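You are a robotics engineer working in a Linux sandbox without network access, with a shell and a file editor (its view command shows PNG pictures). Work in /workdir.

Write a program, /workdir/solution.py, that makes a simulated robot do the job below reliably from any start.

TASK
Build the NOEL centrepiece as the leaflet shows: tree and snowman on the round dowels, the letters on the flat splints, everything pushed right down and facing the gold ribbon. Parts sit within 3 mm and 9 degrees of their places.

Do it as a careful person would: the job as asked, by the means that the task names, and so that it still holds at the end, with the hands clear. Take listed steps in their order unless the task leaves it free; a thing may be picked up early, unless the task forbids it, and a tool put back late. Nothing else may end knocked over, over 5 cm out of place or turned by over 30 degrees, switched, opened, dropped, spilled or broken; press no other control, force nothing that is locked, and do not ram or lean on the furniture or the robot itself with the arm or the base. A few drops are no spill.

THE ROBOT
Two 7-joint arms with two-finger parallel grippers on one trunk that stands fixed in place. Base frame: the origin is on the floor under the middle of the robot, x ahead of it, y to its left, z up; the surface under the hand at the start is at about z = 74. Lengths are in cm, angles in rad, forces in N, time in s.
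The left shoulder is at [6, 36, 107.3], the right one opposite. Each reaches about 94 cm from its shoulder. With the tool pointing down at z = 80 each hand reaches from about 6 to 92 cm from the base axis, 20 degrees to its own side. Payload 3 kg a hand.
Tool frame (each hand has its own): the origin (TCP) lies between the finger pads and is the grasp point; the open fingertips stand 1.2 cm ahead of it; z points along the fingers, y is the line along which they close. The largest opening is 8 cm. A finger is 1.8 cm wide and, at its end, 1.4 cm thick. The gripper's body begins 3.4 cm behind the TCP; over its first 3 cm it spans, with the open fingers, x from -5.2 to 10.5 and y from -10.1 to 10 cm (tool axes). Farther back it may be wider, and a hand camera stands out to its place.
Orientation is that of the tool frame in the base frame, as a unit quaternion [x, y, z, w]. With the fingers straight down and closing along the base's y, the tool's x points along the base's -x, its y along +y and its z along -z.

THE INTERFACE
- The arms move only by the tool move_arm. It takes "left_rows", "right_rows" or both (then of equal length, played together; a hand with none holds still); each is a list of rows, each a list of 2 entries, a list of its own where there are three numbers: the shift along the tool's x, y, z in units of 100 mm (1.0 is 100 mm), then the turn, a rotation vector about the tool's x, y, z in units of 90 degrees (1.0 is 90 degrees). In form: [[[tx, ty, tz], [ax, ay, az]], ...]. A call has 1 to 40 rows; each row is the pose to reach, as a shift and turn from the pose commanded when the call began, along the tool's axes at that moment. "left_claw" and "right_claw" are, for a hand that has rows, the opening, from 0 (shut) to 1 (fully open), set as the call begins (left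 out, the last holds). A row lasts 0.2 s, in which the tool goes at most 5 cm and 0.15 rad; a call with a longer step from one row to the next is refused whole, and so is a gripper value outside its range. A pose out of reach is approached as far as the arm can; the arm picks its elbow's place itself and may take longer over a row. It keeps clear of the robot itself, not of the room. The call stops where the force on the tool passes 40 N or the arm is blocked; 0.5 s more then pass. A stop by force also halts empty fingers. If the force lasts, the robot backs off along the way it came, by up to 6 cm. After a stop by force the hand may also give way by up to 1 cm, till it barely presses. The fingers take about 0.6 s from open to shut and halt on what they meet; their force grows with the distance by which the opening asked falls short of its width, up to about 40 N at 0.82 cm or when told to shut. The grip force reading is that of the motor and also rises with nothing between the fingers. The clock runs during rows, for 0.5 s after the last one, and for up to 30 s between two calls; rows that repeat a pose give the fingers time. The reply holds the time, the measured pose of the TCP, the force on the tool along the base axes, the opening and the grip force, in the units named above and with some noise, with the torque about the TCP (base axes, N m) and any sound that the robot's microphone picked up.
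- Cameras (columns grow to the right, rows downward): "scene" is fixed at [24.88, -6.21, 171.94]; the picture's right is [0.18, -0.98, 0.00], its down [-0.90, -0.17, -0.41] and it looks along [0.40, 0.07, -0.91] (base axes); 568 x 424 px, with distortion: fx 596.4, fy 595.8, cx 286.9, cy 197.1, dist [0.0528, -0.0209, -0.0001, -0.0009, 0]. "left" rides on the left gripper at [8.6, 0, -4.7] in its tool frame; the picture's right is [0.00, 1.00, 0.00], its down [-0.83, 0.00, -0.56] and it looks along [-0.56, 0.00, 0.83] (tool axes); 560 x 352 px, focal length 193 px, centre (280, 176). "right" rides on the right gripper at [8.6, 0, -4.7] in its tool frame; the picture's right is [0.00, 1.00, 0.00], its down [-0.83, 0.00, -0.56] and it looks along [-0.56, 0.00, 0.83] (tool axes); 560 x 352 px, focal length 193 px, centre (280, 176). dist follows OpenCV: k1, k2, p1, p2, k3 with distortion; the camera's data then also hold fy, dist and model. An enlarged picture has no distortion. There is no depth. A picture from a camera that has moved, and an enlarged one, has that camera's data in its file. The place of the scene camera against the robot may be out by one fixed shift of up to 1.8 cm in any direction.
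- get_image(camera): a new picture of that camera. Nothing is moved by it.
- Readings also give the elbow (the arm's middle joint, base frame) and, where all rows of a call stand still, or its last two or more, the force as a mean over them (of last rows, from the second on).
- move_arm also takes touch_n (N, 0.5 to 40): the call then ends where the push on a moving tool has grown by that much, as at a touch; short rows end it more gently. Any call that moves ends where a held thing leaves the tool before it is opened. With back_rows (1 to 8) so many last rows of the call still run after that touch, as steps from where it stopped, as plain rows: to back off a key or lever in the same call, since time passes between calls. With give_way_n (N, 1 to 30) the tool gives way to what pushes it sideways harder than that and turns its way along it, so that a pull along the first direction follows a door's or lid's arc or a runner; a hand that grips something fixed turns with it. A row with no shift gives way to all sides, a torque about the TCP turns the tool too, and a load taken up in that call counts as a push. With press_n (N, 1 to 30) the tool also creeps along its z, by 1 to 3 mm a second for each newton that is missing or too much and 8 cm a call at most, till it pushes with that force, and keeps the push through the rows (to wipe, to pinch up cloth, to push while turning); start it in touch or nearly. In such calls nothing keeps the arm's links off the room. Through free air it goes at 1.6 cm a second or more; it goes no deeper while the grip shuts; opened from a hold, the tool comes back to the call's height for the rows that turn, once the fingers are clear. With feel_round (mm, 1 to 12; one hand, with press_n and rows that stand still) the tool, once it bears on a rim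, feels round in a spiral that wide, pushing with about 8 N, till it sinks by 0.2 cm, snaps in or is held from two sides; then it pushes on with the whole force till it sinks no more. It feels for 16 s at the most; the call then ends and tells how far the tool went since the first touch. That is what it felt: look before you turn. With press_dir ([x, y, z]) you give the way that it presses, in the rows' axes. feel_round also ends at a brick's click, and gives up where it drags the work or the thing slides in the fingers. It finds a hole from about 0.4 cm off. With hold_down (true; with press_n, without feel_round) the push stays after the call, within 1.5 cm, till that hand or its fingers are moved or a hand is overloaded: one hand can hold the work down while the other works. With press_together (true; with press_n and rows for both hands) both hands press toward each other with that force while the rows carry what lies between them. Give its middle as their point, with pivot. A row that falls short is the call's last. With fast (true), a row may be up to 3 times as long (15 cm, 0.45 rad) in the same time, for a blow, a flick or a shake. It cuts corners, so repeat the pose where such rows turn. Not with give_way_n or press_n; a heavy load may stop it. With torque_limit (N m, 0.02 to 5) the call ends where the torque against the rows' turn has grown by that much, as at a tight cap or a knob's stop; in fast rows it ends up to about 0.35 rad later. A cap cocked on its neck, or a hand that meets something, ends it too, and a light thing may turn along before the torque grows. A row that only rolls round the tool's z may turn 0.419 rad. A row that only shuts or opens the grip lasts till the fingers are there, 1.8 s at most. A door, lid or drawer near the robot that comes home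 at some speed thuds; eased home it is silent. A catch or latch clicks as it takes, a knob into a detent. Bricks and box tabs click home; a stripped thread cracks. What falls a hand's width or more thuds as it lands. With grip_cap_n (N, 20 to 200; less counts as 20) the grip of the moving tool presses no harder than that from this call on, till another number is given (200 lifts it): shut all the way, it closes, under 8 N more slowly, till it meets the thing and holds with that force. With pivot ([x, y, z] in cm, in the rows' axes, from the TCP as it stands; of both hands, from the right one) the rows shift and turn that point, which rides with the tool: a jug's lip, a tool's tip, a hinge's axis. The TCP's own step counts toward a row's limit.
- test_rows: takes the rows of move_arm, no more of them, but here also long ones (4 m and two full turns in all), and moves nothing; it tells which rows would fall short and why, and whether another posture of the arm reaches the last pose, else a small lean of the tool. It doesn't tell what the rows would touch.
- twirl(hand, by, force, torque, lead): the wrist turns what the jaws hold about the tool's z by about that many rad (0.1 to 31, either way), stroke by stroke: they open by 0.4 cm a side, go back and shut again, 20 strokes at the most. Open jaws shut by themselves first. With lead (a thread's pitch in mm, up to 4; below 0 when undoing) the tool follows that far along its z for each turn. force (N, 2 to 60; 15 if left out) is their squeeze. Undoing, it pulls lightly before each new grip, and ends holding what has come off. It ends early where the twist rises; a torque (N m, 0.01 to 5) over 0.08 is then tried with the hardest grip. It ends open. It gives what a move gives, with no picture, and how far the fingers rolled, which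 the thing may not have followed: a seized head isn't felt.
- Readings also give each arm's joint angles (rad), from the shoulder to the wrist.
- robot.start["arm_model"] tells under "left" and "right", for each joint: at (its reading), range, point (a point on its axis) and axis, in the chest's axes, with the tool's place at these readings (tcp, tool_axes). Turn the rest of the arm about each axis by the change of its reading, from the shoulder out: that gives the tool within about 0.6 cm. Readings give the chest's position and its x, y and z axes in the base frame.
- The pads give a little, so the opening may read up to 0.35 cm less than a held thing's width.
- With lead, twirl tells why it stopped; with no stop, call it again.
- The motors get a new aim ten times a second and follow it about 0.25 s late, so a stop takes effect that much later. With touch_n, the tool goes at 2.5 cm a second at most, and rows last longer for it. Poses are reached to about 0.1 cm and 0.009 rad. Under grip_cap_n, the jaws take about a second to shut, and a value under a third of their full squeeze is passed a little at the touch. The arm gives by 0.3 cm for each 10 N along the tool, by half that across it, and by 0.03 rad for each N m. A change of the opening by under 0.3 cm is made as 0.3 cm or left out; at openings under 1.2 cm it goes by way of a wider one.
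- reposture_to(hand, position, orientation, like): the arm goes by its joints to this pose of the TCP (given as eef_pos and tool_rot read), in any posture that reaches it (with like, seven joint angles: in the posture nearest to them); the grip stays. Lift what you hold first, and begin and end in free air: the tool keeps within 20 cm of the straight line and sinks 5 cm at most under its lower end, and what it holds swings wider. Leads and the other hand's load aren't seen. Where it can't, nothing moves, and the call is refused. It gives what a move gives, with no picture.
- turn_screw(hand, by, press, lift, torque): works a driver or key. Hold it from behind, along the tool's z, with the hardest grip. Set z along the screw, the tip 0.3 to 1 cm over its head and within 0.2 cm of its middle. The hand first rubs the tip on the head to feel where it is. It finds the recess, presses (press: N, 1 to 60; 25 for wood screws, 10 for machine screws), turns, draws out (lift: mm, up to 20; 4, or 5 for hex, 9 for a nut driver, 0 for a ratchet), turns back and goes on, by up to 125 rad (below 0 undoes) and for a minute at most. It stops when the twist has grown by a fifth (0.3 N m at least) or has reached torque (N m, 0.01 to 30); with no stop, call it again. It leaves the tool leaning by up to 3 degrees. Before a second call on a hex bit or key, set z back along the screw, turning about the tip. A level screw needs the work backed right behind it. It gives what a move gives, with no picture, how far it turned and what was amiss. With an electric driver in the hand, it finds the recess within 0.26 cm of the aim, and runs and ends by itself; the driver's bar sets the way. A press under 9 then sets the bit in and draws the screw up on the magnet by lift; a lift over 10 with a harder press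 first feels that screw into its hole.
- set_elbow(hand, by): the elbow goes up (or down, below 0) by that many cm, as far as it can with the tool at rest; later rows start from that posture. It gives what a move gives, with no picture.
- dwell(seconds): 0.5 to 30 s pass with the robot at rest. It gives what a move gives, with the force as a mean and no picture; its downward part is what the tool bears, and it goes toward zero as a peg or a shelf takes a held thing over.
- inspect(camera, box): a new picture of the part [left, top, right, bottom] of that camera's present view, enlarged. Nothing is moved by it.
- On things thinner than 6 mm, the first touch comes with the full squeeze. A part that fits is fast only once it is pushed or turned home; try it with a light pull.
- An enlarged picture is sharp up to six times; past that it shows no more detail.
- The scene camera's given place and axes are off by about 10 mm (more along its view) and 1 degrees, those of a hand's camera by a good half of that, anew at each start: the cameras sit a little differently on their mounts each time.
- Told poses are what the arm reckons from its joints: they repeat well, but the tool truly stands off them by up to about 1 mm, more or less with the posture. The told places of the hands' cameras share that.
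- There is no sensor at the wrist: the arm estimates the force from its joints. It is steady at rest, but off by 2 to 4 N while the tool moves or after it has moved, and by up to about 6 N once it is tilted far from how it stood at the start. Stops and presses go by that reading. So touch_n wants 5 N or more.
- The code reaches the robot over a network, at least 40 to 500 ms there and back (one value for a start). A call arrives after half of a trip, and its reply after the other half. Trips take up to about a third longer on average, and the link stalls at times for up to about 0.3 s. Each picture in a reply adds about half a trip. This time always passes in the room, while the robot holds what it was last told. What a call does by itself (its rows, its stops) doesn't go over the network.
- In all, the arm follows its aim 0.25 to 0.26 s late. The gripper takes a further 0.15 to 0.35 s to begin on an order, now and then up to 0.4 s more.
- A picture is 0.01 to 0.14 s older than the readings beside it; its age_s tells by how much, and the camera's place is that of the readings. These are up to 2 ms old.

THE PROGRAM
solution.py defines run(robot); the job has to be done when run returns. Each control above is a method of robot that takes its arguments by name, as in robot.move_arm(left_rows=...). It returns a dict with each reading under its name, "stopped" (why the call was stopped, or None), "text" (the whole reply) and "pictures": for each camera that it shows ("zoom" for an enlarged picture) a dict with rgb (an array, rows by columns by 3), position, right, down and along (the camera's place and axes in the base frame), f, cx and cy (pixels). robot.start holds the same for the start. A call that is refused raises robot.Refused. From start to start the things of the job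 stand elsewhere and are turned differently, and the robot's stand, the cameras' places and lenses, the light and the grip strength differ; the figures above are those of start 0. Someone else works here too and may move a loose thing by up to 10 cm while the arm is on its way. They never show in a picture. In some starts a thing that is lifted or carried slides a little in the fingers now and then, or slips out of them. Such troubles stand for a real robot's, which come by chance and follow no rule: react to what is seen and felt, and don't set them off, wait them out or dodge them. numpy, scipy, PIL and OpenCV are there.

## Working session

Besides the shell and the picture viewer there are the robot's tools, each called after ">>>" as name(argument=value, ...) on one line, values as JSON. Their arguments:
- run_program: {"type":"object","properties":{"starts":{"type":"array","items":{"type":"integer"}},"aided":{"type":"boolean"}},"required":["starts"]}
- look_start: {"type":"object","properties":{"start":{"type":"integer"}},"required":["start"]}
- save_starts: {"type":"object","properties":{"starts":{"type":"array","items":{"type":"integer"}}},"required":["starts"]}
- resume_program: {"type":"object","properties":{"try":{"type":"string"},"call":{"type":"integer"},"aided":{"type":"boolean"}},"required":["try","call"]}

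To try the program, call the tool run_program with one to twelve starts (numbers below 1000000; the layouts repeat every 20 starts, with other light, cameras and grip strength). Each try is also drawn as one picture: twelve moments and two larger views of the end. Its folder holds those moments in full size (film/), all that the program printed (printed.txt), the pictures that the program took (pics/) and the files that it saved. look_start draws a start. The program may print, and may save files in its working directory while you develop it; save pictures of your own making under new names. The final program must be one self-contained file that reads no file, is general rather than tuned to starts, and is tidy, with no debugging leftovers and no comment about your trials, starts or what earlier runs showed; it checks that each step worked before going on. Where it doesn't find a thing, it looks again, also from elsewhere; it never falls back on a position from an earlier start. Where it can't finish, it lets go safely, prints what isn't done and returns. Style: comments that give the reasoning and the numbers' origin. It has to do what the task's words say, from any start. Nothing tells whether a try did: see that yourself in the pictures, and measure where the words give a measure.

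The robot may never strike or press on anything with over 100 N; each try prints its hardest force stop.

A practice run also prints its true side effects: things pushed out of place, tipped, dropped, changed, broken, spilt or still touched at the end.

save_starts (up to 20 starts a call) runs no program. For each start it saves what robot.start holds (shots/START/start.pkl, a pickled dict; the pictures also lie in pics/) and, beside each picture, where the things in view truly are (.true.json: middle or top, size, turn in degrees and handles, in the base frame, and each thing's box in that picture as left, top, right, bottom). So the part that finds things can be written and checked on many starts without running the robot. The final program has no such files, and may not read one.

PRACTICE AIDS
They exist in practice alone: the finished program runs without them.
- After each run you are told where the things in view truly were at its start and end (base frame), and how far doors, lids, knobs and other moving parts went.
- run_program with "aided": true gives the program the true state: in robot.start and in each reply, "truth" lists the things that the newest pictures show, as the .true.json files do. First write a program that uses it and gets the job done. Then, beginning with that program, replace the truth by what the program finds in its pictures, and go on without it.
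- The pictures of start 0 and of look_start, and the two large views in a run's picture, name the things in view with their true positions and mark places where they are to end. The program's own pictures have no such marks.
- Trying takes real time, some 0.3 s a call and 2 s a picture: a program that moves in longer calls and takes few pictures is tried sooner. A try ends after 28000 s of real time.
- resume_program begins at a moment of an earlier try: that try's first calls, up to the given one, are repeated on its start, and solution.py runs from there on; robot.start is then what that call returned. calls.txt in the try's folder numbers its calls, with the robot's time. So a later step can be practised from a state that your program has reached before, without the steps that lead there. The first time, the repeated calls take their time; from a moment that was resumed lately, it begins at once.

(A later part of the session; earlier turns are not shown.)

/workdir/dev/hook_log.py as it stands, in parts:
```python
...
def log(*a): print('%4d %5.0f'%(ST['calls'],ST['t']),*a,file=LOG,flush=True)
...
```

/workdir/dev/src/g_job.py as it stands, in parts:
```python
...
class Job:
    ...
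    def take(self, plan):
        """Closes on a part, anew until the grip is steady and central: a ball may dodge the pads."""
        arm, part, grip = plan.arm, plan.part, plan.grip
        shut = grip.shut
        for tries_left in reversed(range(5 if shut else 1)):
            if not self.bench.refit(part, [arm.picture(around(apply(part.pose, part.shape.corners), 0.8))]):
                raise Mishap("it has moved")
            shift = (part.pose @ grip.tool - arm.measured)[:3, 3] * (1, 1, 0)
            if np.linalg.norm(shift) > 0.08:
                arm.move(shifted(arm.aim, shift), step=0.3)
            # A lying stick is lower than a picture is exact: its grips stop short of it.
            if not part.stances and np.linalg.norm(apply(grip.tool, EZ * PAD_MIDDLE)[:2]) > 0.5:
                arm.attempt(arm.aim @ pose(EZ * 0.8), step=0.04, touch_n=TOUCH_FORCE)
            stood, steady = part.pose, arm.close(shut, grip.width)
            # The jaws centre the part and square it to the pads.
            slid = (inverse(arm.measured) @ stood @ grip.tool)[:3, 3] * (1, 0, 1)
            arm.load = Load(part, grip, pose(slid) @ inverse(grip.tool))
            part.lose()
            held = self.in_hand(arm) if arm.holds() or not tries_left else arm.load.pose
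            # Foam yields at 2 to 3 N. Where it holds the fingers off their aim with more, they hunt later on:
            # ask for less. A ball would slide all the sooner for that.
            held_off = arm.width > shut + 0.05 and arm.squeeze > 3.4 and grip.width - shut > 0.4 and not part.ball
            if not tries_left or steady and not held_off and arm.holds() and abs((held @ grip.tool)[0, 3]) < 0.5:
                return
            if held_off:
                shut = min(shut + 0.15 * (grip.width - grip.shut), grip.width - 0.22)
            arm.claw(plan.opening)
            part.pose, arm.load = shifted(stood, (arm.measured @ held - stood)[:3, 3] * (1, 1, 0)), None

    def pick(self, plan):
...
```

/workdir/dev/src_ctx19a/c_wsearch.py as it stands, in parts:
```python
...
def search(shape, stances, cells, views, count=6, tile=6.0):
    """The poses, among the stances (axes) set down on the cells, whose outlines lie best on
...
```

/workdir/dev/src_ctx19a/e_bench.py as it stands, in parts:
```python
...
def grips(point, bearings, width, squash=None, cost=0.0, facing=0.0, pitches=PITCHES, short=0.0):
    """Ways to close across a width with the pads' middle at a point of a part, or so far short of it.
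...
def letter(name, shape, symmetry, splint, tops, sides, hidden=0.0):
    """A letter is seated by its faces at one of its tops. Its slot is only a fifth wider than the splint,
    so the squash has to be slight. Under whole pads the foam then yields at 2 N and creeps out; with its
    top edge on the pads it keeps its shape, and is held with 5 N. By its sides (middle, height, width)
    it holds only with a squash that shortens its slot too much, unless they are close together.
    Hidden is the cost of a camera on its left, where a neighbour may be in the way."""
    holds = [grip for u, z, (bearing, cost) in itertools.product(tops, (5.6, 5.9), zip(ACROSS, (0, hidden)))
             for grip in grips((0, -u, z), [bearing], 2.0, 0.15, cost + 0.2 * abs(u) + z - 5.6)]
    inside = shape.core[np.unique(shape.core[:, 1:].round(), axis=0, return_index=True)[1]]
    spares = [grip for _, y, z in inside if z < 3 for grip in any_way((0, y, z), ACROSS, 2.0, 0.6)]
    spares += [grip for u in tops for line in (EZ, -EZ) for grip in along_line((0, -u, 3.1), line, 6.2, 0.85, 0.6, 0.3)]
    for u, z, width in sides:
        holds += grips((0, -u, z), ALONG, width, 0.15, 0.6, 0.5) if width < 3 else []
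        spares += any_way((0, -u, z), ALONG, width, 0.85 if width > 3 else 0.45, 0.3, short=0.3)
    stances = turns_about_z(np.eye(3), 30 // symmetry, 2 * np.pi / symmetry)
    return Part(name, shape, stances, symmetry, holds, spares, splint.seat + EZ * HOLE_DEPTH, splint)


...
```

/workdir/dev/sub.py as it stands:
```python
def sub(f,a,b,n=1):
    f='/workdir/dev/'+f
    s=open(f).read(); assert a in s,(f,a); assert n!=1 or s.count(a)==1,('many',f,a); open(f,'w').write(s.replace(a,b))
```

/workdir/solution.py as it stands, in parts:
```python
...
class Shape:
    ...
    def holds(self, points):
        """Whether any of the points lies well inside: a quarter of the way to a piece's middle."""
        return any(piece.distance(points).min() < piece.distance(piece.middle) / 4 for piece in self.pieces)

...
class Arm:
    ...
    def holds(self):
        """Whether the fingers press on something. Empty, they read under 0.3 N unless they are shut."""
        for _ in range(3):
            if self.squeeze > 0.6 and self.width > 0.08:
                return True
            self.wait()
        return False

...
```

```bash
cd /workdir/runs; for d in 067*; do grep -A1 "close 1.93" $d/log.txt | grep -v '^--' | cut -c1-60 | awk '{$1="";$2="";printf "%s |", $0} END{print ""}'; done | cut -c1-700; echo; grep -h "RESULT" 067*/log.txt | awk '{print $4,$6}' | sort | uniq -c; grep -h "RESULT.*DROP" 067*/log.txt | cut -c1-90
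```

```text
  close 1.93 True 1.97 2.5 |  hand w 1.97 N 2.5 rel [-0. -0. -0.06] [-0. |  close 1.93 True 1.99 3.6 |  hand w 1.99 N 3.6 rel [ 0.04 -0.01 0.01] [ 0. |  close 1.93 True 1.97 4.2 |  hand w 1.97 N 4.2 rel [-0.13 0. 0.1 ] [-0. |

  close 1.93 True 2.02 0.1 |  refit the N True [14] sc 0.98 seen 29 d [-0. |  close 1.93 True 2.0 3.2 |  hand w 2.0 N 3.2 rel [0.03 0.05 0.01] [ 0.2 -0 |  close 1.93 True 2.0 4.6 |  hand w 2.0 N 4.6 rel [-0.08 0.06 0.06] [ 0.1 |
  close 1.93 True 1.99 0.1 |  refit the O True [25] sc 0.99 seen 20 d [-0.02 |  close 1.93 True 2.03 0.1 |  refit the O True [26] sc 0.99 seen 20 d [-0.06 |  close 1.93 True 1.99 3.1 |  hand w 1.99 N 3.1 rel [0.02 0.02 0.03] [0.1 0. |  close 1.93 True 1.99 0.0 |  refit the O True [57] sc 0.99 seen 20 d [-0.01 |  close 1.93 True 2.03 0.1 |  refit the O True [58] sc 0.99 seen 20 d [-0.03 |  close 1.93 True 2.03 0.0 |  refit the O True [59] sc 0.98 seen 20 d [-0.04 |  close 1.93 True 1.99 3.2 |  hand w 1.99 N 3.2 rel [-0.03 0.02 -0.01] [0.1 |  close 1.93 True 1.99 3.3 |  hand w 1.99 N 3.3 rel [0.02 0.02 0.09] [0.1 0. |
  close 1.93 True 2.0 3.1 |  hand w 2.0 N 3.1 rel [-0.05 0.03 0.05] [0.2 |
  close 1.93 True 2.0 4.0 |  hand w 2.0 N 4.0 rel [-0.07 0.02 0.03] [-0. |  close 1.93 True 1.98 3.6 |  hand w 1.98 N 3.6 rel [-0.12 0.04 0.15] [ 0. |  close 1.93 True 1.98 5.4 |  hand w 1.98 N 5.4 rel [-0.02 0.04 0.02] [ 0. |  close 1.93 True 1.98 4.1 |  hand w 1.98 N 4.1 rel [-0.05 0.04 0.05] [ 0. |  close 1.93 True 1.96 3.2 |  hand w 1.96 N 3.2 rel [0.01 0.04 0.1 ] [ 0.1 |
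  close 1.93 True 1.97 3.9 |  hand w 1.97 N 3.9 rel [-0.01 0.01 0.03] [ 0. |  close 1.93 True 2.02 0.1 |  refit the O True [84] sc 0.99 seen 20 d [-0.02 |  close 1.93 True 2.04 0.1 |  refit the O True [85] sc 0.99 seen 20 d [-0.05 |  close 1.93 True 2.02 0.0 |  refit the O True [86] sc 0.99 seen 20 d [-0.03 |  close 1.93 True 1.99 4.1 |  hand w 1.99 N 4.1 rel [0.02 0.01 0.15] [0.1 0. |  close 1.93 True 2.0 4.3 |  hand w 2.0 N 4.3 rel [-0.1 0.01 0.09] [ 0.1 |
  close 1.93 True 2.0 1.1 |  hand w 2.0 N 1.1 rel [-0.05 0.04 -0.01] [ 0.2 |  close 1.93 True 2.0 2.0 |  hand w 2.0 N 2.0 rel [0. 0.04 0.08] [0.2 0.1 |  close 1.93 True 2.0 2.7 |  hand w 2.0 N 2.7 rel [-0.09 0.03 -0.02] [ 0.3 |

      5 base DROP
     15 base kept
      5 deep DROP
     15 deep kept
      1 light DROP
     19 light kept
      1 light other
      6 slow DROP
     15 slow kept
 201   298 RESULT deep N DROP 6 gone
 432   700 RESULT base O DROP 0 stopped in row 5 (right hand): the held 
 136   162 RESULT base O DROP 1 stopped in row 9 (right hand): the held 
 264   395 RESULT base N DROP 12 stopped in row 14 (right hand): the held
 305   440 RESULT slow E DROP 1 gone
 325   498 RESULT base E DROP 10 gone
 384   642 RESULT slow N DROP 12 stopped in row 35 (right hand): the held
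 425   689 RESULT light O DROP 0 stopped in row 4 (right hand): the held 
 662  1029 RESULT slow O DROP 1 gone
 136   196 RESULT slow N DROP 1 stopped in row 7 (right hand): the held 
 237   357 RESULT deep E DROP 3 gone
 290   475 RESULT slow O DROP 7 stopped in row 36 (right hand): the held
 248   383 RESULT base N DROP 10 stopped in row 9 (right hand): the held 
 300   495 RESULT slow O DROP 9 stopped in row 9 (right hand): the held 
 318   486 RESULT deep N DROP 6 it is not in the hand
 685  1047 RESULT deep E DROP 4 gone
 561   885 RESULT deep O DROP 0 it is not in the hand
```

```bash
cd /workdir/dev; cat > e.py <<'EOF'
from sub import sub
sub('src/e_bench.py', '''so the squash has to be slight. Under whole pads the foam then yields at 2 N and creeps out; with its
    top edge on the pads it keeps its shape, and is held with 5 N. By its sides (middle, height, width)
    it holds only with a squash that shortens its slot too much, unless they are close together.''',
'''so the squash has to be slight. Foam that is squashed by over a millimetre yields at 2 N and creeps out;
    with less, and its top edge on the pads, it keeps its shape and is held with 3 N. By its sides (middle, height,
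    width) it holds only with a squash that shortens its slot too much, unless they are close together.''')
sub('src/e_bench.py', "grips((0, -u, z), [bearing], 2.0, 0.15, cost", "grips((0, -u, z), [bearing], 2.0, 0.08, cost")
sub('src/g_job.py', '''                shut = min(shut + 0.15 * (grip.width - grip.shut), grip.width - 0.22)
''', '''                shut = min(shut + 0.15 * (grip.width - grip.shut), grip.width - 0.22)
            elif not arm.holds():  # the fingers stop within a millimetre of their aim, which may be short of the part
                shut -= 0.03
''')
EOF
python e.py; awk 'length>120' src/*.py; ./build.sh hook_log.py; python -m py_compile ../solution.py && echo ok
```

```text
ok
```

>>> run_program(starts=[161,162,163,164,165,166,167,168])

```text
start 161: the program ran to its end; ended at 1795 s after 1594 calls; force stops 0; side effects: none; picture: runs/068_start161/film.png
truly, at the start (base frame, cm): round bamboo dowel middle [54.1, 33.9, 80.4], turned -90.0 degrees; round bamboo dowel middle [54.1, 30.0, 80.4], turned -90.0 degrees; flat bamboo splint middle [34.3, 36.8, 76.5], turned -90.0 degrees; largest green tree tier middle [45.8, 24.0, 75.9], turned -90.0 degrees; large green tree tier middle [32.9, 43.8, 75.7], turned -178.0 degrees; small green tree tier middle [49.5, 40.6, 75.9], turned -52.0 degrees; smallest green tree tier middle [37.8, 23.8, 75.9], turned -90.0 degrees; gold tree star middle [54.2, 22.0, 77.1], turned -90.0 degrees; snowman body middle [53.7, -8.0, 77.1], turned -103.0 degrees; snowman head middle [42.7, -31.7, 76.6], turned -169.0 degrees; black snowman hat middle [30.4, -24.0, 75.9], turned 77.0 degrees; red letter n middle [45.9, -26.3, 78.0], turned 2.0 degrees; red letter o middle [36.3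, -15.4, 78.0], turned -90.0 degrees; red letter e middle [33.8, -32.0, 78.0], turned 1.0 degrees; red letter l middle [46.1, -14.4, 78.0], turned 158.0 degrees; centrepiece leaflet middle [74.5, 1.9, 87.3], turned -78.0 degrees
truly, at the end (base frame, cm): largest green tree tier middle [43.4, 12.2, 78.7], turned -109.0 degrees; large green tree tier middle [43.4, 12.2, 80.7], turned -166.0 degrees; small green tree tier middle [43.4, 12.2, 82.7], turned 104.0 degrees; smallest green tree tier middle [43.4, 12.2, 84.7], turned -121.0 degrees; gold tree star middle [43.4, 12.3, 87.9], turned -91.0 degrees; snowman body middle [43.4, -2.1, 79.9], turned -90.0 degrees; snowman head middle [42.8, -2.1, 83.9], turned -90.0 degrees; black snowman hat middle [43.4, -2.1, 86.7], turned 91.0 degrees; red letter n middle [37.2, 13.9, 80.8], turned -90.0 degrees; red letter o middle [37.2, 7.6, 80.8], turned -90.0 degrees; red letter e middle [37.3, 1.6, 80.8], turned -90.0 degrees; red letter l middle [37.3, -4.1, 80.8], turned -90.0 degrees
the small tier: it has moved
The centrepiece is built.

start 162: the program ran to its end; ended at 1593 s after 1491 calls; force stops 0; side effects: none; picture: runs/068_start162/film.png
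truly, at the start (base frame, cm): round bamboo dowel middle [59.1, 18.9, 80.4], turned -90.0 degrees; round bamboo dowel middle [59.1, 15.0, 80.4], turned -90.0 degrees; largest green tree tier middle [50.8, 9.0, 75.9], turned -90.0 degrees; large green tree tier middle [50.8, 17.0, 75.9], turned -90.0 degrees; small green tree tier middle [34.0, 22.7, 75.9], turned -115.0 degrees; smallest green tree tier middle [42.8, 8.8, 75.9], turned -90.0 degrees; gold tree star middle [59.2, 7.0, 77.1], turned -90.0 degrees; snowman body middle [57.5, -28.0, 77.1], turned -166.0 degrees; snowman head middle [44.6, -39.7, 76.6], turned -12.0 degrees; black snowman hat middle [61.9, -39.1, 75.9], turned 73.0 degrees; red letter n middle [52.6, -44.1, 78.0], turned 139.0 degrees; red letter o middle [43.1, -33.2, 78.0], turned -147.0 degrees; red letter e middle [35.9, -44.2, 78.0], turned -106.0 degrees; red letter l middle [53.8, -34.3, 78.0], turned -16.0 degrees; white foam plinth middle [45.8, -10.0, 76.3], turned -90.0 degrees; centrepiece work board middle [48.8, -10.0, 75.6], turned -90.0 degrees
truly, at the end (base frame, cm): flat bamboo splint middle [42.3, 0.7, 77.2], turned -90.0 degrees; flat bamboo splint middle [42.3, -19.0, 77.2], turned -90.0 degrees; largest green tree tier middle [48.5, -2.8, 78.7], turned -123.0 degrees; large green tree tier middle [48.4, -2.8, 80.7], turned -104.0 degrees; small green tree tier middle [48.4, -2.8, 82.7], turned 180.0 degrees; smallest green tree tier middle [48.4, -2.8, 84.7], turned -90.0 degrees; gold tree star middle [48.4, -2.8, 87.9], turned -90.0 degrees; snowman body middle [48.5, -17.2, 79.9], turned -90.0 degrees; snowman head middle [47.9, -17.2, 83.9], turned -90.0 degrees; black snowman hat middle [48.5, -17.2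, 86.7], turned -139.0 degrees; red letter n middle [42.3, -1.2, 80.8], turned -90.0 degrees; red letter o middle [42.3, -7.4, 80.8], turned -90.0 degrees; red letter e middle [42.3, -13.4, 80.8], turned -90.0 degrees; red letter l middle [42.3, -19.1, 80.8], turned -90.0 degrees
The centrepiece is built.

start 163: the program ran to its end; ended at 1986 s after 1553 calls; force stops 0; side effects: none; picture: runs/068_start163/film.png
truly, at the start (base frame, cm): round bamboo dowel middle [74.1, 33.9, 80.4], turned -90.0 degrees; round bamboo dowel middle [74.3, 30.1, 80.4], turned -90.0 degrees; flat bamboo splint middle [54.3, 36.8, 76.5], turned -90.0 degrees; flat bamboo splint middle [54.3, 34.2, 76.5], turned -90.0 degrees; flat bamboo splint middle [54.3, 31.6, 76.5], turned -90.0 degrees; flat bamboo splint middle [54.3, 29.0, 76.5], turned -90.0 degrees; largest green tree tier middle [65.8, 24.0, 75.9], turned -90.0 degrees; large green tree tier middle [77.1, 40.0, 75.9], turned 179.0 degrees; small green tree tier middle [49.9, 31.8, 75.9], turned 159.0 degrees; smallest green tree tier middle [57.5, 25.7, 75.9], turned -25.0 degrees; gold tree star middle [74.2, 22.0, 77.1], turned -90.0 degrees; snowman body middle [75.4, -7.6, 77.1], turned 138.0 degrees; snowman head middle [56.0, -22.4, 76.6], turned 146.0 degrees; black snowman hat middle [70.5, -27.1, 75.9], turned -113.0 degrees; red letter n middle [64.8, -24.3, 78.0], turned -90.0 degrees; red letter o middle [56.3, -15.3, 78.0], turned -90.0 degrees
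truly, at the end (base frame, cm): flat bamboo splint middle [57.2, 1.6, 77.2], turned -90.0 degrees; flat bamboo splint middle [57.2, -4.1, 77.2], turned -90.0 degrees; largest green tree tier middle [63.4, 12.2, 78.7], turned -90.0 degrees; large green tree tier middle [63.4, 12.2, 80.7], turned 178.0 degrees; small green tree tier middle [63.4, 12.2, 82.7], turned 98.0 degrees; smallest green tree tier middle [63.4, 12.2, 84.7], turned -17.0 degrees; gold tree star middle [63.4, 12.2, 87.9], turned -89.0 degrees; snowman body middle [63.4, -2.1, 79.9], turned -90.0 degrees; snowman head middle [62.9, -2.1, 83.9], turned -87.0 degrees; black snowman hat middle [63.4, -2.1, 86.7], turned -133.0 degrees; red letter n middle [57.1, 13.8, 80.8], turned -90.0 degrees; red letter o middle [57.2, 7.6, 80.8], turned -90.0 degrees; red letter e middle [57.2, 1.6, 80.8], turned -90.0 degrees; red letter l middle [57.2, -4.1, 80.8], turned -90.0 degrees
the L: it is not in the hand
The centrepiece is built.

start 164: the program ran to its end; ended at 2238 s after 1563 calls; force stops 0; side effects: none; picture: runs/068_start164/film.png
truly, at the start (base frame, cm): round bamboo dowel middle [59.1, 18.9, 80.4], turned -90.0 degrees; round bamboo dowel middle [59.1, 15.0, 80.4], turned -90.0 degrees; largest green tree tier middle [50.8, 9.0, 75.9], turned -90.0 degrees; large green tree tier middle [34.9, 27.8, 75.9], turned 79.0 degrees; small green tree tier middle [33.3, -0.6, 75.7], turned -169.0 degrees; smallest green tree tier middle [42.8, 8.8, 75.9], turned -90.0 degrees; gold tree star middle [62.3, 13.7, 77.1], turned 97.0 degrees; snowman body middle [68.3, -35.5, 76.2], turned -165.0 degrees; snowman head middle [54.7, -34.7, 76.6], turned -124.0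 degrees; black snowman hat middle [60.2, -46.2, 75.9], turned 101.0 degrees; red letter n middle [49.2, -43.6, 78.0], turned 164.0 degrees; red letter o middle [43.5, -29.1, 78.0], turned -63.0 degrees; red letter e middle [35.9, -46.1, 78.0], turned 28.0 degrees; red letter l middle [50.8, -27.9, 78.0], turned 93.0 degrees; centrepiece leaflet middle [78.0, -5.6, 87.3], turned -92.0 degrees; white foam plinth middle [45.8, -10.0, 76.3], turned -90.0 degrees
truly, at the end (base frame, cm): flat bamboo splint middle [42.2, -7.5, 77.2], turned -90.0 degrees; flat bamboo splint middle [42.2, 0.6, 77.2], turned -90.0 degrees; flat bamboo splint middle [42.2, -19.1, 77.2], turned -90.0 degrees; largest green tree tier middle [48.4, -2.8, 78.7], turned -105.0 degrees; large green tree tier middle [48.4, -2.8, 80.7], turned 115.0 degrees; small green tree tier middle [48.4, -2.8, 82.7], turned 17.0 degrees; smallest green tree tier middle [48.4, -2.8, 84.7], turned -135.0 degrees; gold tree star middle [48.4, -2.8, 87.9], turned 90.0 degrees; snowman body middle [48.4, -17.2, 79.9], turned -90.0 degrees; snowman head middle [47.9, -17.2, 83.9], turned -90.0 degrees; black snowman hat middle [48.4, -17.2, 86.7], turned 146.0 degrees; red letter n middle [42.1, -1.1, 80.8], turned -90.0 degrees; red letter o middle [42.2, -7.5, 80.8], turned -90.0 degrees; red letter e middle [42.2, -13.5, 80.8], turned -90.0 degrees; red letter l middle [42.2, -19.1, 80.8], turned -90.0 degrees
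the large tier: it has moved
the head: it is turned
The centrepiece is built.

start 165: the program ran to its end; ended at 1800 s after 1626 calls; force stops 0; side effects: none; picture: runs/068_start165/film.png
truly, at the start (base frame, cm): round bamboo dowel middle [54.1, 28.9, 80.4], turned -90.0 degrees; round bamboo dowel middle [54.1, 25.0, 80.4], turned -90.0 degrees; flat bamboo splint middle [34.3, 31.8, 76.5], turned -90.0 degrees; flat bamboo splint middle [34.3, 29.2, 76.5], turned -90.0 degrees; flat bamboo splint middle [34.3, 26.6, 76.5], turned -90.0 degrees; flat bamboo splint middle [34.3, 24.0, 76.5], turned -90.0 degrees; largest green tree tier middle [45.8, 19.0, 75.9], turned -90.0 degrees; large green tree tier middle [55.8, 39.1, 75.6], turned -83.0 degrees; small green tree tier middle [36.5, 38.5, 75.8], turned -12.0 degrees; smallest green tree tier middle [37.5, 20.4, 75.9], turned 84.0 degrees; gold tree star middle [54.2, 17.0, 77.1], turned -90.0 degrees; snowman body middle [54.0, -11.1, 77.1], turned 20.0 degrees; snowman head middle [53.9, -35.3, 76.6], turned 39.0 degrees; black snowman hat middle [45.7, -35.3, 75.9], turned -113.0 degrees; red letter n middle [44.8, -29.3, 78.0], turned -90.0 degrees; red letter o middle [36.3, -20.3, 78.0], turned -90.0 degrees
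truly, at the end (base frame, cm): flat bamboo splint middle [37.2, 10.6, 77.2], turned 90.0 degrees; flat bamboo splint middle [37.3, -9.1, 77.2], turned 90.0 degrees; largest green tree tier middle [43.5, 7.2, 78.7], turned -112.0 degrees; large green tree tier middle [43.4, 7.2, 80.7], turned 161.0 degrees; small green tree tier middle [43.4, 7.2, 82.7], turned -161.0 degrees; smallest green tree tier middle [43.4, 7.2, 84.7], turned 162.0 degrees; gold tree star middle [43.4, 7.2, 87.9], turned -89.0 degrees; snowman body middle [43.5, -7.2, 79.9], turned -90.0 degrees; snowman head middle [42.9, -7.2, 83.9], turned -90.0 degrees; black snowman hat middle [43.4, -7.2, 86.7], turned 135.0 degrees; red letter n middle [37.3, 8.8, 80.8], turned -90.0 degrees; red letter o middle [37.2, 2.6, 80.8], turned -90.0 degrees; red letter e middle [37.3, -3.4, 80.8], turned -90.0 degrees; red letter l middle [37.2, -9.1, 80.8], turned -90.0 degrees
the N's splint: stopped in row 7 (left hand): the held thing left the tool; the commanded pose is now the measured one
the O: it is not in the hand
The centrepiece is built.

start 166: the program ran to its end; ended at 1764 s after 1467 calls; force stops 0; side effects: none; picture: runs/068_start166/film.png
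truly, at the start (base frame, cm): round bamboo dowel middle [59.1, 18.9, 80.4], turned -90.0 degrees; round bamboo dowel middle [59.1, 15.0, 80.4], turned -90.0 degrees; largest green tree tier middle [50.8, 9.0, 75.9], turned -90.0 degrees; large green tree tier middle [46.0, 18.2, 75.9], turned -90.0 degrees; small green tree tier middle [34.9, 22.7, 75.9], turned -46.0 degrees; smallest green tree tier middle [45.3, 12.4, 75.9], turned 108.0 degrees; gold tree star middle [59.2, 7.0, 77.1], turned -90.0 degrees; snowman body middle [59.2, -26.5, 77.1], turned -90.0 degrees; snowman head middle [46.8, -36.8, 76.6], turned 67.0 degrees; black snowman hat middle [62.1, -35.4, 75.9], turned -19.0 degrees; red letter n middle [53.0, -41.4, 78.0], turned 78.0 degrees; red letter o middle [43.6, -29.0, 78.0], turned 34.0 degrees; red letter e middle [35.7, -38.6, 78.0], turned 90.0 degrees; red letter l middle [51.8, -30.2, 78.0], turned 177.0 degrees; white foam plinth middle [45.8, -10.0, 76.3], turned -90.0 degrees; centrepiece work board middle [48.8, -10.0, 75.6], turned -90.0 degrees
truly, at the end (base frame, cm): flat bamboo splint middle [42.2, -19.0, 77.2], turned 90.0 degrees; largest green tree tier middle [48.3, -2.8, 78.7], turned -109.0 degrees; large green tree tier middle [48.3, -2.8, 80.7], turned -138.0 degrees; small green tree tier middle [48.3, -2.8, 82.7], turned -105.0 degrees; smallest green tree tier middle [48.3, -2.8, 84.7], turned 134.0 degrees; gold tree star middle [48.3, -2.8, 87.9], turned -90.0 degrees; snowman body middle [48.4, -17.1, 79.9], turned -90.0 degrees; snowman head middle [47.8, -17.1, 83.9], turned -90.0 degrees; black snowman hat middle [48.4, -17.2, 86.7], turned 53.0 degrees; red letter n middle [42.1, -1.1, 80.8], turned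 -90.0 degrees; red letter o middle [42.2, -7.4, 80.8], turned 90.0 degrees; red letter e middle [42.1, -13.4, 80.8], turned -90.0 degrees; red letter l middle [42.2, -19.1, 80.8], turned -90.0 degrees
the hat: it has moved
The centrepiece is built.

start 167: the program ran to its end; ended at 1824 s after 1658 calls; force stops 0; side effects: none; picture: runs/068_start167/film.png
truly, at the start (base frame, cm): round bamboo dowel middle [54.1, 23.9, 80.4], turned -90.0 degrees; round bamboo dowel middle [54.1, 20.0, 80.4], turned -90.0 degrees; largest green tree tier middle [45.8, 14.0, 75.9], turned -90.0 degrees; large green tree tier middle [41.7, 25.4, 75.9], turned 173.0 degrees; small green tree tier middle [32.7, 34.2, 75.5], turned -129.0 degrees; smallest green tree tier middle [37.6, 16.3, 75.9], turned 170.0 degrees; gold tree star middle [54.2, 12.0, 77.1], turned -90.0 degrees; snowman body middle [66.1, -31.5, 76.2], turned -68.0 degrees; snowman head middle [53.6, -29.5, 76.6], turned -90.0 degrees; black snowman hat middle [35.1, -33.6, 75.9], turned -22.0 degrees; red letter n middle [47.4, -38.6, 78.0], turned 26.0 degrees; red letter o middle [36.3, -25.4, 78.0], turned -90.0 degrees; red letter e middle [38.4, -40.9, 78.0], turned 159.0 degrees; red letter l middle [46.0, -26.7, 78.0], turned 88.0 degrees; centrepiece leaflet middle [71.7, 0.0, 87.3], turned -86.0 degrees; white foam plinth middle [40.8, -5.0, 76.3], turned -90.0 degrees
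truly, at the end (base frame, cm): flat bamboo splint middle [37.2, -14.1, 77.2], turned 90.0 degrees; largest green tree tier middle [43.4, 2.2, 78.7], turned -110.0 degrees; large green tree tier middle [43.4, 2.2, 80.7], turned 135.0 degrees; small green tree tier middle [43.4, 2.2, 82.7], turned -135.0 degrees; smallest green tree tier middle [43.4, 2.2, 84.7], turned 135.0 degrees; gold tree star middle [43.4, 2.2, 87.9], turned -92.0 degrees; snowman body middle [43.5, -12.2, 79.9], turned -90.0 degrees; snowman head middle [42.9, -12.2, 83.9], turned -90.0 degrees; black snowman hat middle [43.5, -12.1, 86.7], turned -54.0 degrees; red letter n middle [37.2, 3.9, 80.8], turned -90.0 degrees; red letter o middle [37.2, -2.4, 80.8], turned -90.0 degrees; red letter e middle [37.3, -8.4, 80.8], turned -91.0 degrees; red letter l middle [37.2, -14.1, 80.8], turned -90.0 degrees
the small tier: it has moved
the N's splint: stopped in row 3 (right hand): the held thing left the tool; the commanded pose is now the measured one
the N: something has been moved
The centrepiece is built.

start 168: the program ran to its end; ended at 1553 s after 1425 calls; force stops 0; side effects: none; picture: runs/068_start168/film.png
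truly, at the start (base frame, cm): round bamboo dowel middle [64.1, 33.9, 80.4], turned -90.0 degrees; round bamboo dowel middle [64.1, 30.0, 80.4], turned -90.0 degrees; largest green tree tier middle [55.8, 24.0, 75.9], turned -90.0 degrees; large green tree tier middle [37.6, 37.6, 75.6], turned -125.0 degrees; small green tree tier middle [50.5, 37.4, 75.9], turned -5.0 degrees; smallest green tree tier middle [48.7, 28.5, 75.9], turned -139.0 degrees; gold tree star middle [63.8, 0.1, 77.1], turned -12.0 degrees; snowman body middle [62.9, -11.2, 77.1], turned -11.0 degrees; snowman head middle [68.8, -24.8, 76.6], turned 114.0 degrees; black snowman hat middle [47.2, -30.6, 75.9], turned 18.0 degrees; red letter n middle [61.0, -30.3, 78.0], turned 162.0 degrees; red letter o middle [46.3, -15.4, 78.0], turned -90.0 degrees; red letter e middle [53.4, -28.4, 78.0], turned 179.0 degrees; red letter l middle [54.6, -13.5, 78.0], turned 141.0 degrees; white foam plinth middle [50.8, 5.0, 76.3], turned -90.0 degrees; centrepiece work board middle [53.8, 5.0, 75.6], turned -90.0 degrees
truly, at the end (base frame, cm): flat bamboo splint middle [47.3, -4.1, 77.2], turned 90.0 degrees; largest green tree tier middle [53.4, 12.2, 78.7], turned -112.0 degrees; large green tree tier middle [53.4, 12.2, 80.7], turned 46.0 degrees; small green tree tier middle [53.4, 12.2, 82.7], turned -30.0 degrees; smallest green tree tier middle [53.4, 12.2, 84.7], turned -103.0 degrees; gold tree star middle [53.4, 12.2, 87.9], turned -90.0 degrees; snowman body middle [53.5, -2.2, 79.9], turned -90.0 degrees; snowman head middle [52.9, -2.1, 83.9], turned -90.0 degrees; black snowman hat middle [53.5, -2.1, 86.7], turned 56.0 degrees; red letter n middle [47.2, 13.9, 80.8], turned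 -91.0 degrees; red letter o middle [47.2, 7.6, 80.8], turned -90.0 degrees; red letter e middle [47.3, 1.6, 80.8], turned -90.0 degrees; red letter l middle [47.2, -4.1, 80.8], turned -90.0 degrees
the small tier: something has been moved
The centrepiece is built.
```

```bash
cd /workdir/runs; for d in 068*; do echo "== $d"; awk '/== BUILD 14/{f=1} f' $d/log.txt | grep -E "PICK|close|sink|MISHAP|let go|hand w" | sed -E 's/^ *[0-9]+ +[0-9]+ +//' | awk '/^PICK/{printf "\n%s %s w%s: ",$2,$3,$8; next} /^close/{printf "C%s→%s/%s ",$2,$4,$5; next} /^hand/{printf "%s ",$5; next} /^sink/{printf "S%s ",substr($3,1,1); next} /^MISHAP/{printf "MISHAP(%s) ",$2; next} /^let go/{printf "go"}'; echo; done
```

```text
== 068_start161

the N w2.0: C1.92→1.95/2.5 2.5 3.0 4.8 4.7 1.9 ST 2.6 ST go
the L w1.6: C1.45→1.48/1.8 1.8 1.6 0.8 1.4 1.9 ST 2.0 ST go
the O w2.0: C1.92→2.0/4.8 4.8 4.1 5.0 4.7 4.6 ST 1.8 ST go
the E w2.0: C1.92→1.99/5.2 5.2 5.2 4.9 4.6 4.5 ST 4.0 ST go
== 068_start162

the N w2.0: C1.92→2.0/2.0 2.0 2.1 2.4 go
the N w2.0: C1.92→1.96/1.2 1.2 0.9 2.1 2.7 2.2 ST 1.2 ST go
the L w1.6: C1.45→1.5/1.5 1.5 1.7 1.3 1.5 1.8 ST 1.7 ST go
the O w2.0: C1.92→2.0/3.2 3.2 2.4 2.5 2.1 2.2 ST 1.2 ST go
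the E w2.0: C1.92→1.99/2.2 2.2 2.0 2.0 2.2 2.2 ST 0.7 ST go
== 068_start163

the N w2.0: C1.92→1.92/1.8 1.8 1.8 3.9 3.9 3.7 ST 3.6 ST go
the L w1.6: C1.45→1.46/1.6 1.6 1.8 MISHAP(sight) MISHAP(insert) MISHAP(step) 
the L w1.6: C1.45→1.47/2.3 2.3 1.5 2.2 2.2 2.0 ST 2.3 ST go
the O w2.0: C1.92→2.04/0.0 C1.89→1.92/2.5 2.5 4.8 4.4 4.7 5.2 ST 4.7 ST go
the E w2.0: C1.92→1.99/2.0 2.0 2.0 2.2 1.8 1.8 ST 2.0 ST go
== 068_start164

the N w2.0: C1.92→1.98/1.1 1.1 1.1 1.0 0.8 1.1 ST 1.3 ST go
the L w1.6: C1.45→1.49/2.5 2.5 1.6 1.1 1.5 1.1 SF 1.5 2.0 2.4 1.9 ST 1.8 ST go
the O w2.0: C1.92→2.01/3.4 3.4 3.1 3.1 3.3 3.3 ST 3.0 ST go
the E w2.0: C1.92→1.98/3.0 3.0 3.1 3.5 go
the E w2.0: C1.92→1.98/3.1 3.1 4.1 3.5 3.3 3.5 ST 2.8 ST go
== 068_start165

the N w2.0: C1.92→1.95/1.5 1.5 2.6 3.4 4.0 3.8 ST 1.4 ST go
the L w1.6: C1.45→1.49/2.0 2.0 1.1 1.5 1.7 1.2 ST 1.0 ST go
the O w2.0: C1.92→2.01/0.1 C1.89→1.72/6.6 6.6 0.0 MISHAP(in_hand) MISHAP(pick) MISHAP(pick) MISHAP(step) 
the O w2.0: C1.92→2.05/0.0 C1.89→1.95/2.4 2.4 3.8 4.6 4.5 4.2 ST 3.9 ST go
the E w2.0: C1.92→2.01/3.1 3.1 3.1 3.2 3.4 3.4 ST 1.4 ST go
== 068_start166

the N w2.0: C1.92→1.95/3.3 3.3 4.8 4.3 4.8 4.6 ST 4.6 ST go
the L w1.6: C1.45→1.46/1.9 1.9 2.2 1.2 2.0 1.6 ST 1.6 ST go
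the O w2.0: C1.92→1.98/5.1 5.1 4.9 5.1 5.2 4.9 ST 5.1 ST go
the E w2.0: C1.92→1.92/1.3 1.3 0.8 1.4 go
the E w2.0: C1.92→1.98/4.9 4.9 4.9 3.2 3.8 2.8 ST 2.9 ST go
== 068_start167

the N w2.0: C1.92→1.99/3.9 3.9 3.8 3.2 go
the N w2.0: MISHAP(pick) MISHAP(pick) MISHAP(step) 
the N w2.0: C1.92→1.95/1.8 1.8 1.5 3.2 3.4 3.5 ST 4.0 ST go
the L w1.6: C1.45→1.52/1.6 1.6 2.0 1.0 1.6 2.2 ST 1.0 ST go
the O w2.0: C1.92→2.03/0.1 C1.89→1.99/4.2 4.2 4.4 3.9 4.4 4.4 ST 4.1 ST go
the E w2.0: C1.92→1.99/2.4 2.4 2.7 3.0 3.5 3.0 ST 1.3 ST go
== 068_start168

the N w2.0: C1.92→1.94/1.1 1.1 1.3 3.7 4.2 3.1 ST 1.5 ST go
the L w1.6: C1.45→1.5/2.3 2.3 1.5 1.6 1.6 41.5 ST 41.9 ST go
the O w2.0: C1.92→2.01/4.8 4.8 4.8 4.9 5.0 5.0 ST 5.2 ST go
the E w2.0: C1.92→2.01/3.5 3.5 3.0 3.6 4.1 4.0 ST 3.7 ST go
```

View /workdir/runs/068_start165/film.png

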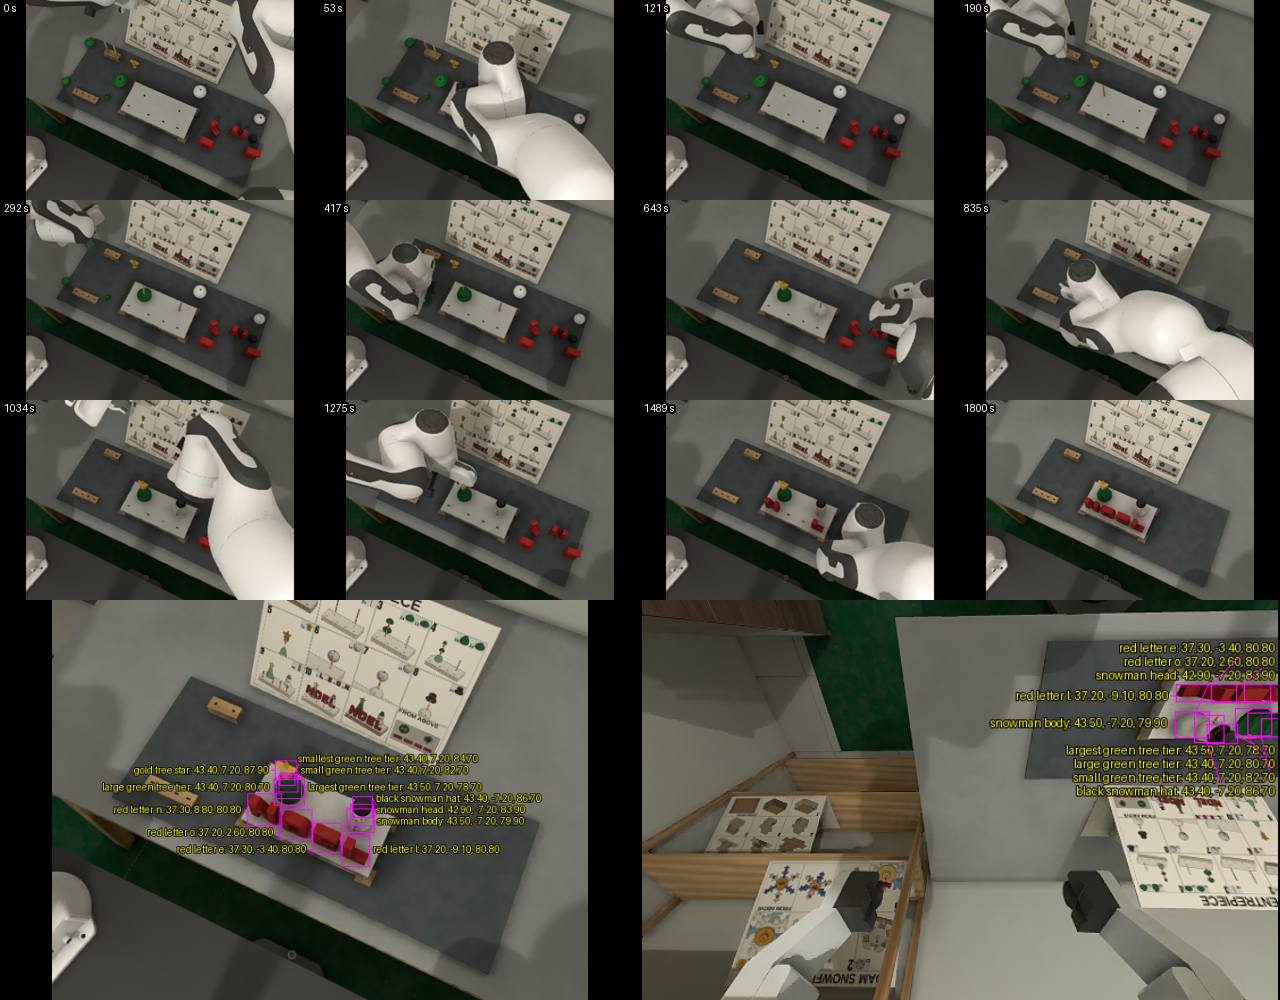

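```bash
cd /workdir/runs; awk '/== BUILD 15/{f=1} /== BUILD 16/{f=0} f' 068_start168/log.txt | cut -c1-200; echo; awk '/== BUILD 15/{f=1} /== BUILD 16/{f=0} f' 068_start163/log.txt | cut -c1-200 | head -30; echo;  awk '/== BUILD 16/{f=1} /== BUILD 17/{f=0} f' 068_start165/log.txt | cut -c1-200 | head -20
```

```text
1107  1230 == BUILD 15 the L
1110  1237    untwist right [-0.12 -0.63 -0.28  2.26 -0.17  1.5  -0.34]
1111  1237 PICK the L left cost 1.93 w 1.6 open 3.0 at [0.  1.4 5.2] from [ 54.6 -13.6  77.9] yaw -129 to [47.2 -4.1 77.7] yaw -0 lean [ -0. -12.] rise 0.00 q [-0.12 -0.64 -0.28  2.26 -0.17  1.5  -0.3
1115  1243    refit the L True [150] sc 0.99 seen 29 d [0.04 0.02 0.07] r [-0.  -0.  -0.3] n1
1118  1248    refit the L True [151] sc 0.99 seen 25 d [0.01 0.02 0.01] r [-0.   0.1 -0.1] n1
1127  1258    close 1.45 True 1.5 2.3
1128  1258    hand w 1.5 N 2.3 rel [ 0.03  0.1  -0.05] [ 0.  -0.   0.1] [152] sc 1.00 seen 24 n 1 z 80.38 F [-2.6  1.1  0.6]
1131  1262    hand w 1.5 N 1.5 rel [ 0.02  0.11 -0.05] [0.  0.  0.2] [153] sc 1.00 seen 24 n 1 z 83.39 F [-2.3  0.9 -1.3]
1140  1271    sight [0.12 0.09 0.05] [154] sc 0.92 seen 10 d [ 0.01 -0.02  0.02] r [ 0.   0.1 -0.2] n1
1143  1273    hand w 1.5 N 1.6 rel [0.04 0.1  0.07] [0.  0.2 0.3] [155] sc 0.98 seen 24 n 1 z 88.21 F [-0.1 -0.6  0.4]
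1145  1275    hand w 1.5 N 1.6 rel [0.03 0.1  0.09] [0.  0.3 0.3] [156] sc 0.99 seen 24 n 1 z 85.60 F [-2.  -0.5  0.9]
1149  1280    hand w 1.33 N 41.5 rel [0.03 0.03 0.1 ] [0.3 0.4 0. ] [157] sc 0.97 seen 24 n 3 z 83.91 F [-1.4  2.2 -0.1]
1149  1280    sink 0.55 True foot [ 0.01 -0.07  0.05]
1152  1283    hand w 1.33 N 41.9 rel [0.04 0.03 0.1 ] [ 0.3  0.3 -0. ] [158] sc 0.98 seen 24 n 3 z 83.64 F [ 1.3 -0.1  7.8]
1152  1283    sink 1.1 True foot [ 0.05 -0.19  0.48]
1152  1283    let go w 1.33 41.9 F [ 1.3 -0.1  7.8] foot [ 0.05 -0.19  0.38]
1167  1298   examine the L (array([ 0.11,  0.05, -0.01]), 'yaw -0.0 tilt 0.2') [159] sc 0.98 seen 67

1123  1459 == BUILD 15 the L
1126  1464 PICK the L right cost 2.20 w 1.6 open 3.0 at [0.  1.4 5.2] from [ 62.9 -18.6  77.9] yaw 65 to [57.2 -4.1 77.6] yaw -180 lean [  0. -12.] rise 0.00 q [-0.12 -0.64 -0.28  2.26 -0.17  1.5  -0.
1130  1470    refit the L True [155] sc 0.98 seen 26 d [0.05 0.03 0.1 ] r [-0.   0.2 -0. ] n1
1133  1475    refit the L True [156] sc 0.99 seen 29 d [ 0.03 -0.01  0.03] r [ 0.1 -0.1  0. ] n1
1134  1478    STOP row 4 (right hand): the held thing left the tool [] [64.26, -19.04, 80.36] [0.3, 1.5, 2.4]
1143  1489    close 1.45 True 1.46 1.6
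1144  1489    hand w 1.46 N 1.6 rel [ 0.06 -0.11  0.03] [-0.   0.1  0. ] [157] sc 0.99 seen 26 n 1 z 80.42 F [0.1 1.6 2. ]
1147  1493    hand w 1.46 N 1.8 rel [ 0.05 -0.11  0.04] [0.  0.2 0. ] [158] sc 0.99 seen 26 n 1 z 83.39 F [-0.9  0.2  1. ]
1159  1508    sight MISHAP 
1159  1508   MISHAP sight it is not in the hand
1159  1508   MISHAP insert it is not in the hand
1159  1508   MISHAP step it is not in the hand
1195  1550 find: missing [] found [('the L', [53.2, -2.9, 77.8], 0)] cpu 9
1198  1568    untwist left [-0.12 -0.63 -0.29  2.26 -0.17  1.5  -0.34]
1212  1591   study the L (array([53.3, -3. , 78. ]), 'up', array([ 0., -0.,  1.]), 'yaw -0') [160] sc 0.94 seen 98 d [ 0.08 -0.03  0.2 ] r [ 0.1 -0.   0. ] n5
1213  1591 PICK the L right cost 1.63 w 1.6 open 3.0 at [0.  1.4 5.2] from [53.3 -3.  78. ] yaw -0 to [57.2 -4.1 77.6] yaw 0 lean [  0. -12.] rise 0.00 q [ 0.93  0.44 -0.29  2.08  0.19  0.65  1.92]
1217  1597    refit the L True [161] sc 0.97 seen 29 d [-0.01 -0.01 -0.03] r [0.1 0.1 0.1] n1
1220  1602    refit the L True [162] sc 0.96 seen 25 d [ 0.06 -0.01  0.  ] r [-0.   0.2 -0.1] n1
1236  1623    close 1.45 True 1.47 2.3
1237  1623    hand w 1.47 N 2.3 rel [ 0.03  0.08 -0.  ] [-0.1 -0.   0. ] [163] sc 0.98 seen 24 n 1 z 80.40 F [-1.7  0.2  3.1]
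1240  1627    hand w 1.46 N 1.5 rel [0.02 0.1  0.02] [-0.1  0.2 -0.1] [164] sc 0.96 seen 24 n 1 z 84.64 F [0.2 1.5 1.1]
1249  1634    sight [ 0.12 -0.01  0.08] [165] sc 0.89 seen 10 d [ 0.04 -0.04  0.1 ] r [0.1 0.3 0. ] n1
1252  1636    hand w 1.46 N 2.2 rel [0.02 0.09 0.07] [-0.   0.2  0.1] [166] sc 0.95 seen 24 n 1 z 88.24 F [-2.3  0.6  0.2]
1254  1639    hand w 1.47 N 2.2 rel [0.01 0.08 0.08] [-0.   0.3  0. ] [167] sc 0.96 seen 24 n 1 z 85.56 F [-1.5  2.   1.9]
1258  1645    hand w 1.48 N 2.0 rel [0.02 0.07 0.09] [0.3 0.3 0.1] [168] sc 0.97 seen 24 n 3 z 83.86 F [0.8 1.3 2.5]
1258  1645    sink 0.55 True foot [-0.04 -0.01  0.  ]
1261  1648    hand w 1.48 N 2.3 rel [0.01 0.07 0.02] [0.2 0.3 0.1] [169] sc 0.97 seen 24 n 3 z 83.20 F [-0.3 -0.6  2.5]
1261  1648    sink 1.1 True foot [0.   0.03 0.15]
1261  1648    let go w 1.48 2.3 F [-0.3 -0.6  2.5] foot [0.   0.03 0.05]
1276  1664   examine the L (array([ 0.13, -0.08,  0.04]), 'yaw 0.0 tilt 0.2') [170] sc 0.96 seen 81

1261  1430 == BUILD 16 the O
1262  1430 PICK the O right cost 1.15 w 2.0 open 3.4 at [ 0.  -0.8  5.6] from [ 36.3 -20.2  77.9] yaw 90 to [37.1  2.6 77.6] yaw 90 lean [ 0. -0.] rise 0.00 q [ 0.51 -0.17  0.17  2.83  0.07  0.47  0.6
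1266  1436    refit the O True [171] sc 0.98 seen 22 d [-0.04  0.04  0.08] r [-0.5  0.   0.2] n1
1269  1440    refit the O True [172] sc 0.99 seen 20 d [-0.01  0.02  0.03] r [ 0.3 -0.1  0.1] n1
1278  1450    close 1.92 True 2.01 0.1
1291  1464    refit the O True [173] sc 0.98 seen 20 d [-0.02  0.03  0.  ] r [0.  0.  0.1] n1
1300  1475    close 1.89 True 1.72 6.6
1301  1475    hand w 1.72 N 6.6 rel [-0.05  0.   -0.07] [-0.   0.1  0. ] [174] sc 0.98 seen 14 n 1 z 80.74 F [-0.1  0.4  0.3]
1306  1482    hand w 1.91 N 0.0   n 0 z 83.73 F [ 0.2  0.5 -1.7]
1306  1482   MISHAP in_hand it is not in the hand
1306  1482   MISHAP pick it is not in the hand
1306  1482   MISHAP pick it is not in the hand
1306  1482   MISHAP step it is not in the hand
1342  1512 find: missing [] found [('the O', [36.2, -20.2, 77.9], 0)] cpu 10
1354  1541   study the O (array([ 36.2, -20.2,  78. ]), 'up', array([0., 0., 1.]), 'yaw -180') [176] sc 0.96 seen 115 d [ 0.   -0.01  0.04] r [-0.1 -0.   0.1] n5
1355  1541 PICK the O right cost 1.16 w 2.0 open 3.4 at [0.  0.8 5.6] from [ 36.2 -20.2  78. ] yaw 90 to [37.1  2.6 77.6] yaw 90 lean [ 0. -0.] rise 0.00 q [-0.12 -0.16  0.74  2.88  0.29  0.39  1.76]
1359  1548    refit the O True [177] sc 0.98 seen 22 d [-0.    0.01  0.01] r [-0.1 -0.   0. ] n1
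1362  1552    refit the O True [178] sc 0.98 seen 20 d [ 0.01  0.04 -0.01] r [-0.1 -0.   0. ] n1
1371  1563    close 1.92 True 2.05 0.0
1384  1577    refit the O True [179] sc 0.98 seen 20 d [ 0.   -0.06  0.  ] r [-0.   0.   0.1] n1
```

```bash
cd /workdir/dev; cat > stat_let2.py <<'EOF'
import glob,re,sys
import numpy as np
from collections import Counter,defaultdict
rows=[]
for f in sorted(glob.glob('/workdir/runs/05[2-9]_start*/log.txt')+glob.glob('/workdir/runs/06[0-689]_start*/log.txt')+glob.glob('/workdir/runs/07*_start*/log.txt')):
    cur=None
    for l in open(f):
        m=re.search(r"PICK the ([NOEL]) (\w+) cost (\S+) w (\S+) open \S+ at \[(.*?)\]",l)
        if m:
            at=[float(x) for x in m[5].split()]
            cur=dict(run=f.split('/')[-2],L=m[1],w=float(m[4]),at=at,h=[],end='?',c=None); rows.append(cur); continue
        if 'PICK' in l: cur=None
        if cur is None: continue
        m=re.search(r"close (\S+) (\w+) (\S+) (\S+)",l)
        if m: cur['c']=(float(m[1]),float(m[3]),float(m[4])); cur['h']=[]
        m=re.search(r"hand w (\S+) N (\S+)(?: rel \[(.*?)\])?",l)
        if m: cur['h'].append((float(m[1]),float(m[2]),float(m[3].split()[2]) if m[3] else None))
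        if 'sink' in l: cur.setdefault('s',[]).append('True' in l)
        if 'MISHAP' in l: cur['end']='drop' if ('not in the hand' in l or 'left the tool' in l or 'not in its place' in l) else 'other'; cur=None
        elif 'let go' in l: cur['end']='ok'; cur=None
        elif 'PRESENT' in l or 'DROPPED' in l: cur['end']='x'; cur=None
for w in (2.0,1.6):
    B=defaultdict(list)
    for r in rows:
        if r['w']==w and r['at'][2]>5 and r['c'] and r['h'] and w-r['c'][0]<0.2:
            B[round(np.floor((w-r['c'][1])/0.05+1e-6)*0.05,2)].append(r)
    print(w)
    for k in sorted(B):
        R=B[k]; cr=[r['h'][2][2]-r['h'][0][2] for r in R if len(r['h'])>2 and r['h'][2][2] is not None and r['h'][0][2] is not None]
        print('  squash %.2f'%k,len(R),dict(Counter(r['end'] for r in R)),'N %.1f'%np.median([r['c'][2] for r in R]),'creep %.2f'%np.mean(cr or [0]),'first sink ok',sum(r['s'][0] for r in R if 's' in r),'/',sum('s' in r for r in R))
print([ (r['run'],r['c']) for r in rows if any(h[1]>20 for h in r['h']) and r['c'] and r['c'][0]>0 and r['at'][2]>5])
EOF
python stat_let2.py
```

```text
2.0
  squash -0.05 22 {'ok': 20, 'other': 1, 'drop': 1} N 4.7 creep 0.03 first sink ok 16 / 16
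  squash 0.00 173 {'ok': 168, 'other': 5} N 5.3 creep 0.07 first sink ok 124 / 127
  squash 0.05 72 {'ok': 66, 'drop': 2, 'other': 4} N 3.0 creep 0.16 first sink ok 39 / 39
  squash 0.10 83 {'ok': 79, 'drop': 3, 'other': 1} N 2.3 creep 0.20 first sink ok 60 / 61
  squash 0.15 9 {'ok': 8, 'drop': 1} N 2.2 creep 0.09 first sink ok 4 / 4
  squash 0.20 3 {'ok': 3} N 3.4 creep 0.36 first sink ok 2 / 2
  squash 0.25 1 {'drop': 1} N 6.6 creep 0.00 first sink ok 0 / 0
1.6
  squash 0.05 10 {'ok': 10} N 1.8 creep 0.13 first sink ok 10 / 10
  squash 0.10 80 {'ok': 64, 'other': 12, 'drop': 4} N 1.8 creep 0.14 first sink ok 60 / 65
  squash 0.15 15 {'drop': 2, 'other': 4, 'ok': 9} N 1.6 creep 0.08 first sink ok 10 / 10
[('052_start86', (1.45, 1.45, 1.8)), ('053_start84', (1.45, 1.46, 2.3)), ('057_start101', (1.45, 1.46, 1.8)), ('060_start118', (1.45, 1.46, 2.0)), ('063_start134', (1.45, 1.44, 2.2)), ('068_start168', (1.45, 1.5, 2.3))]
```

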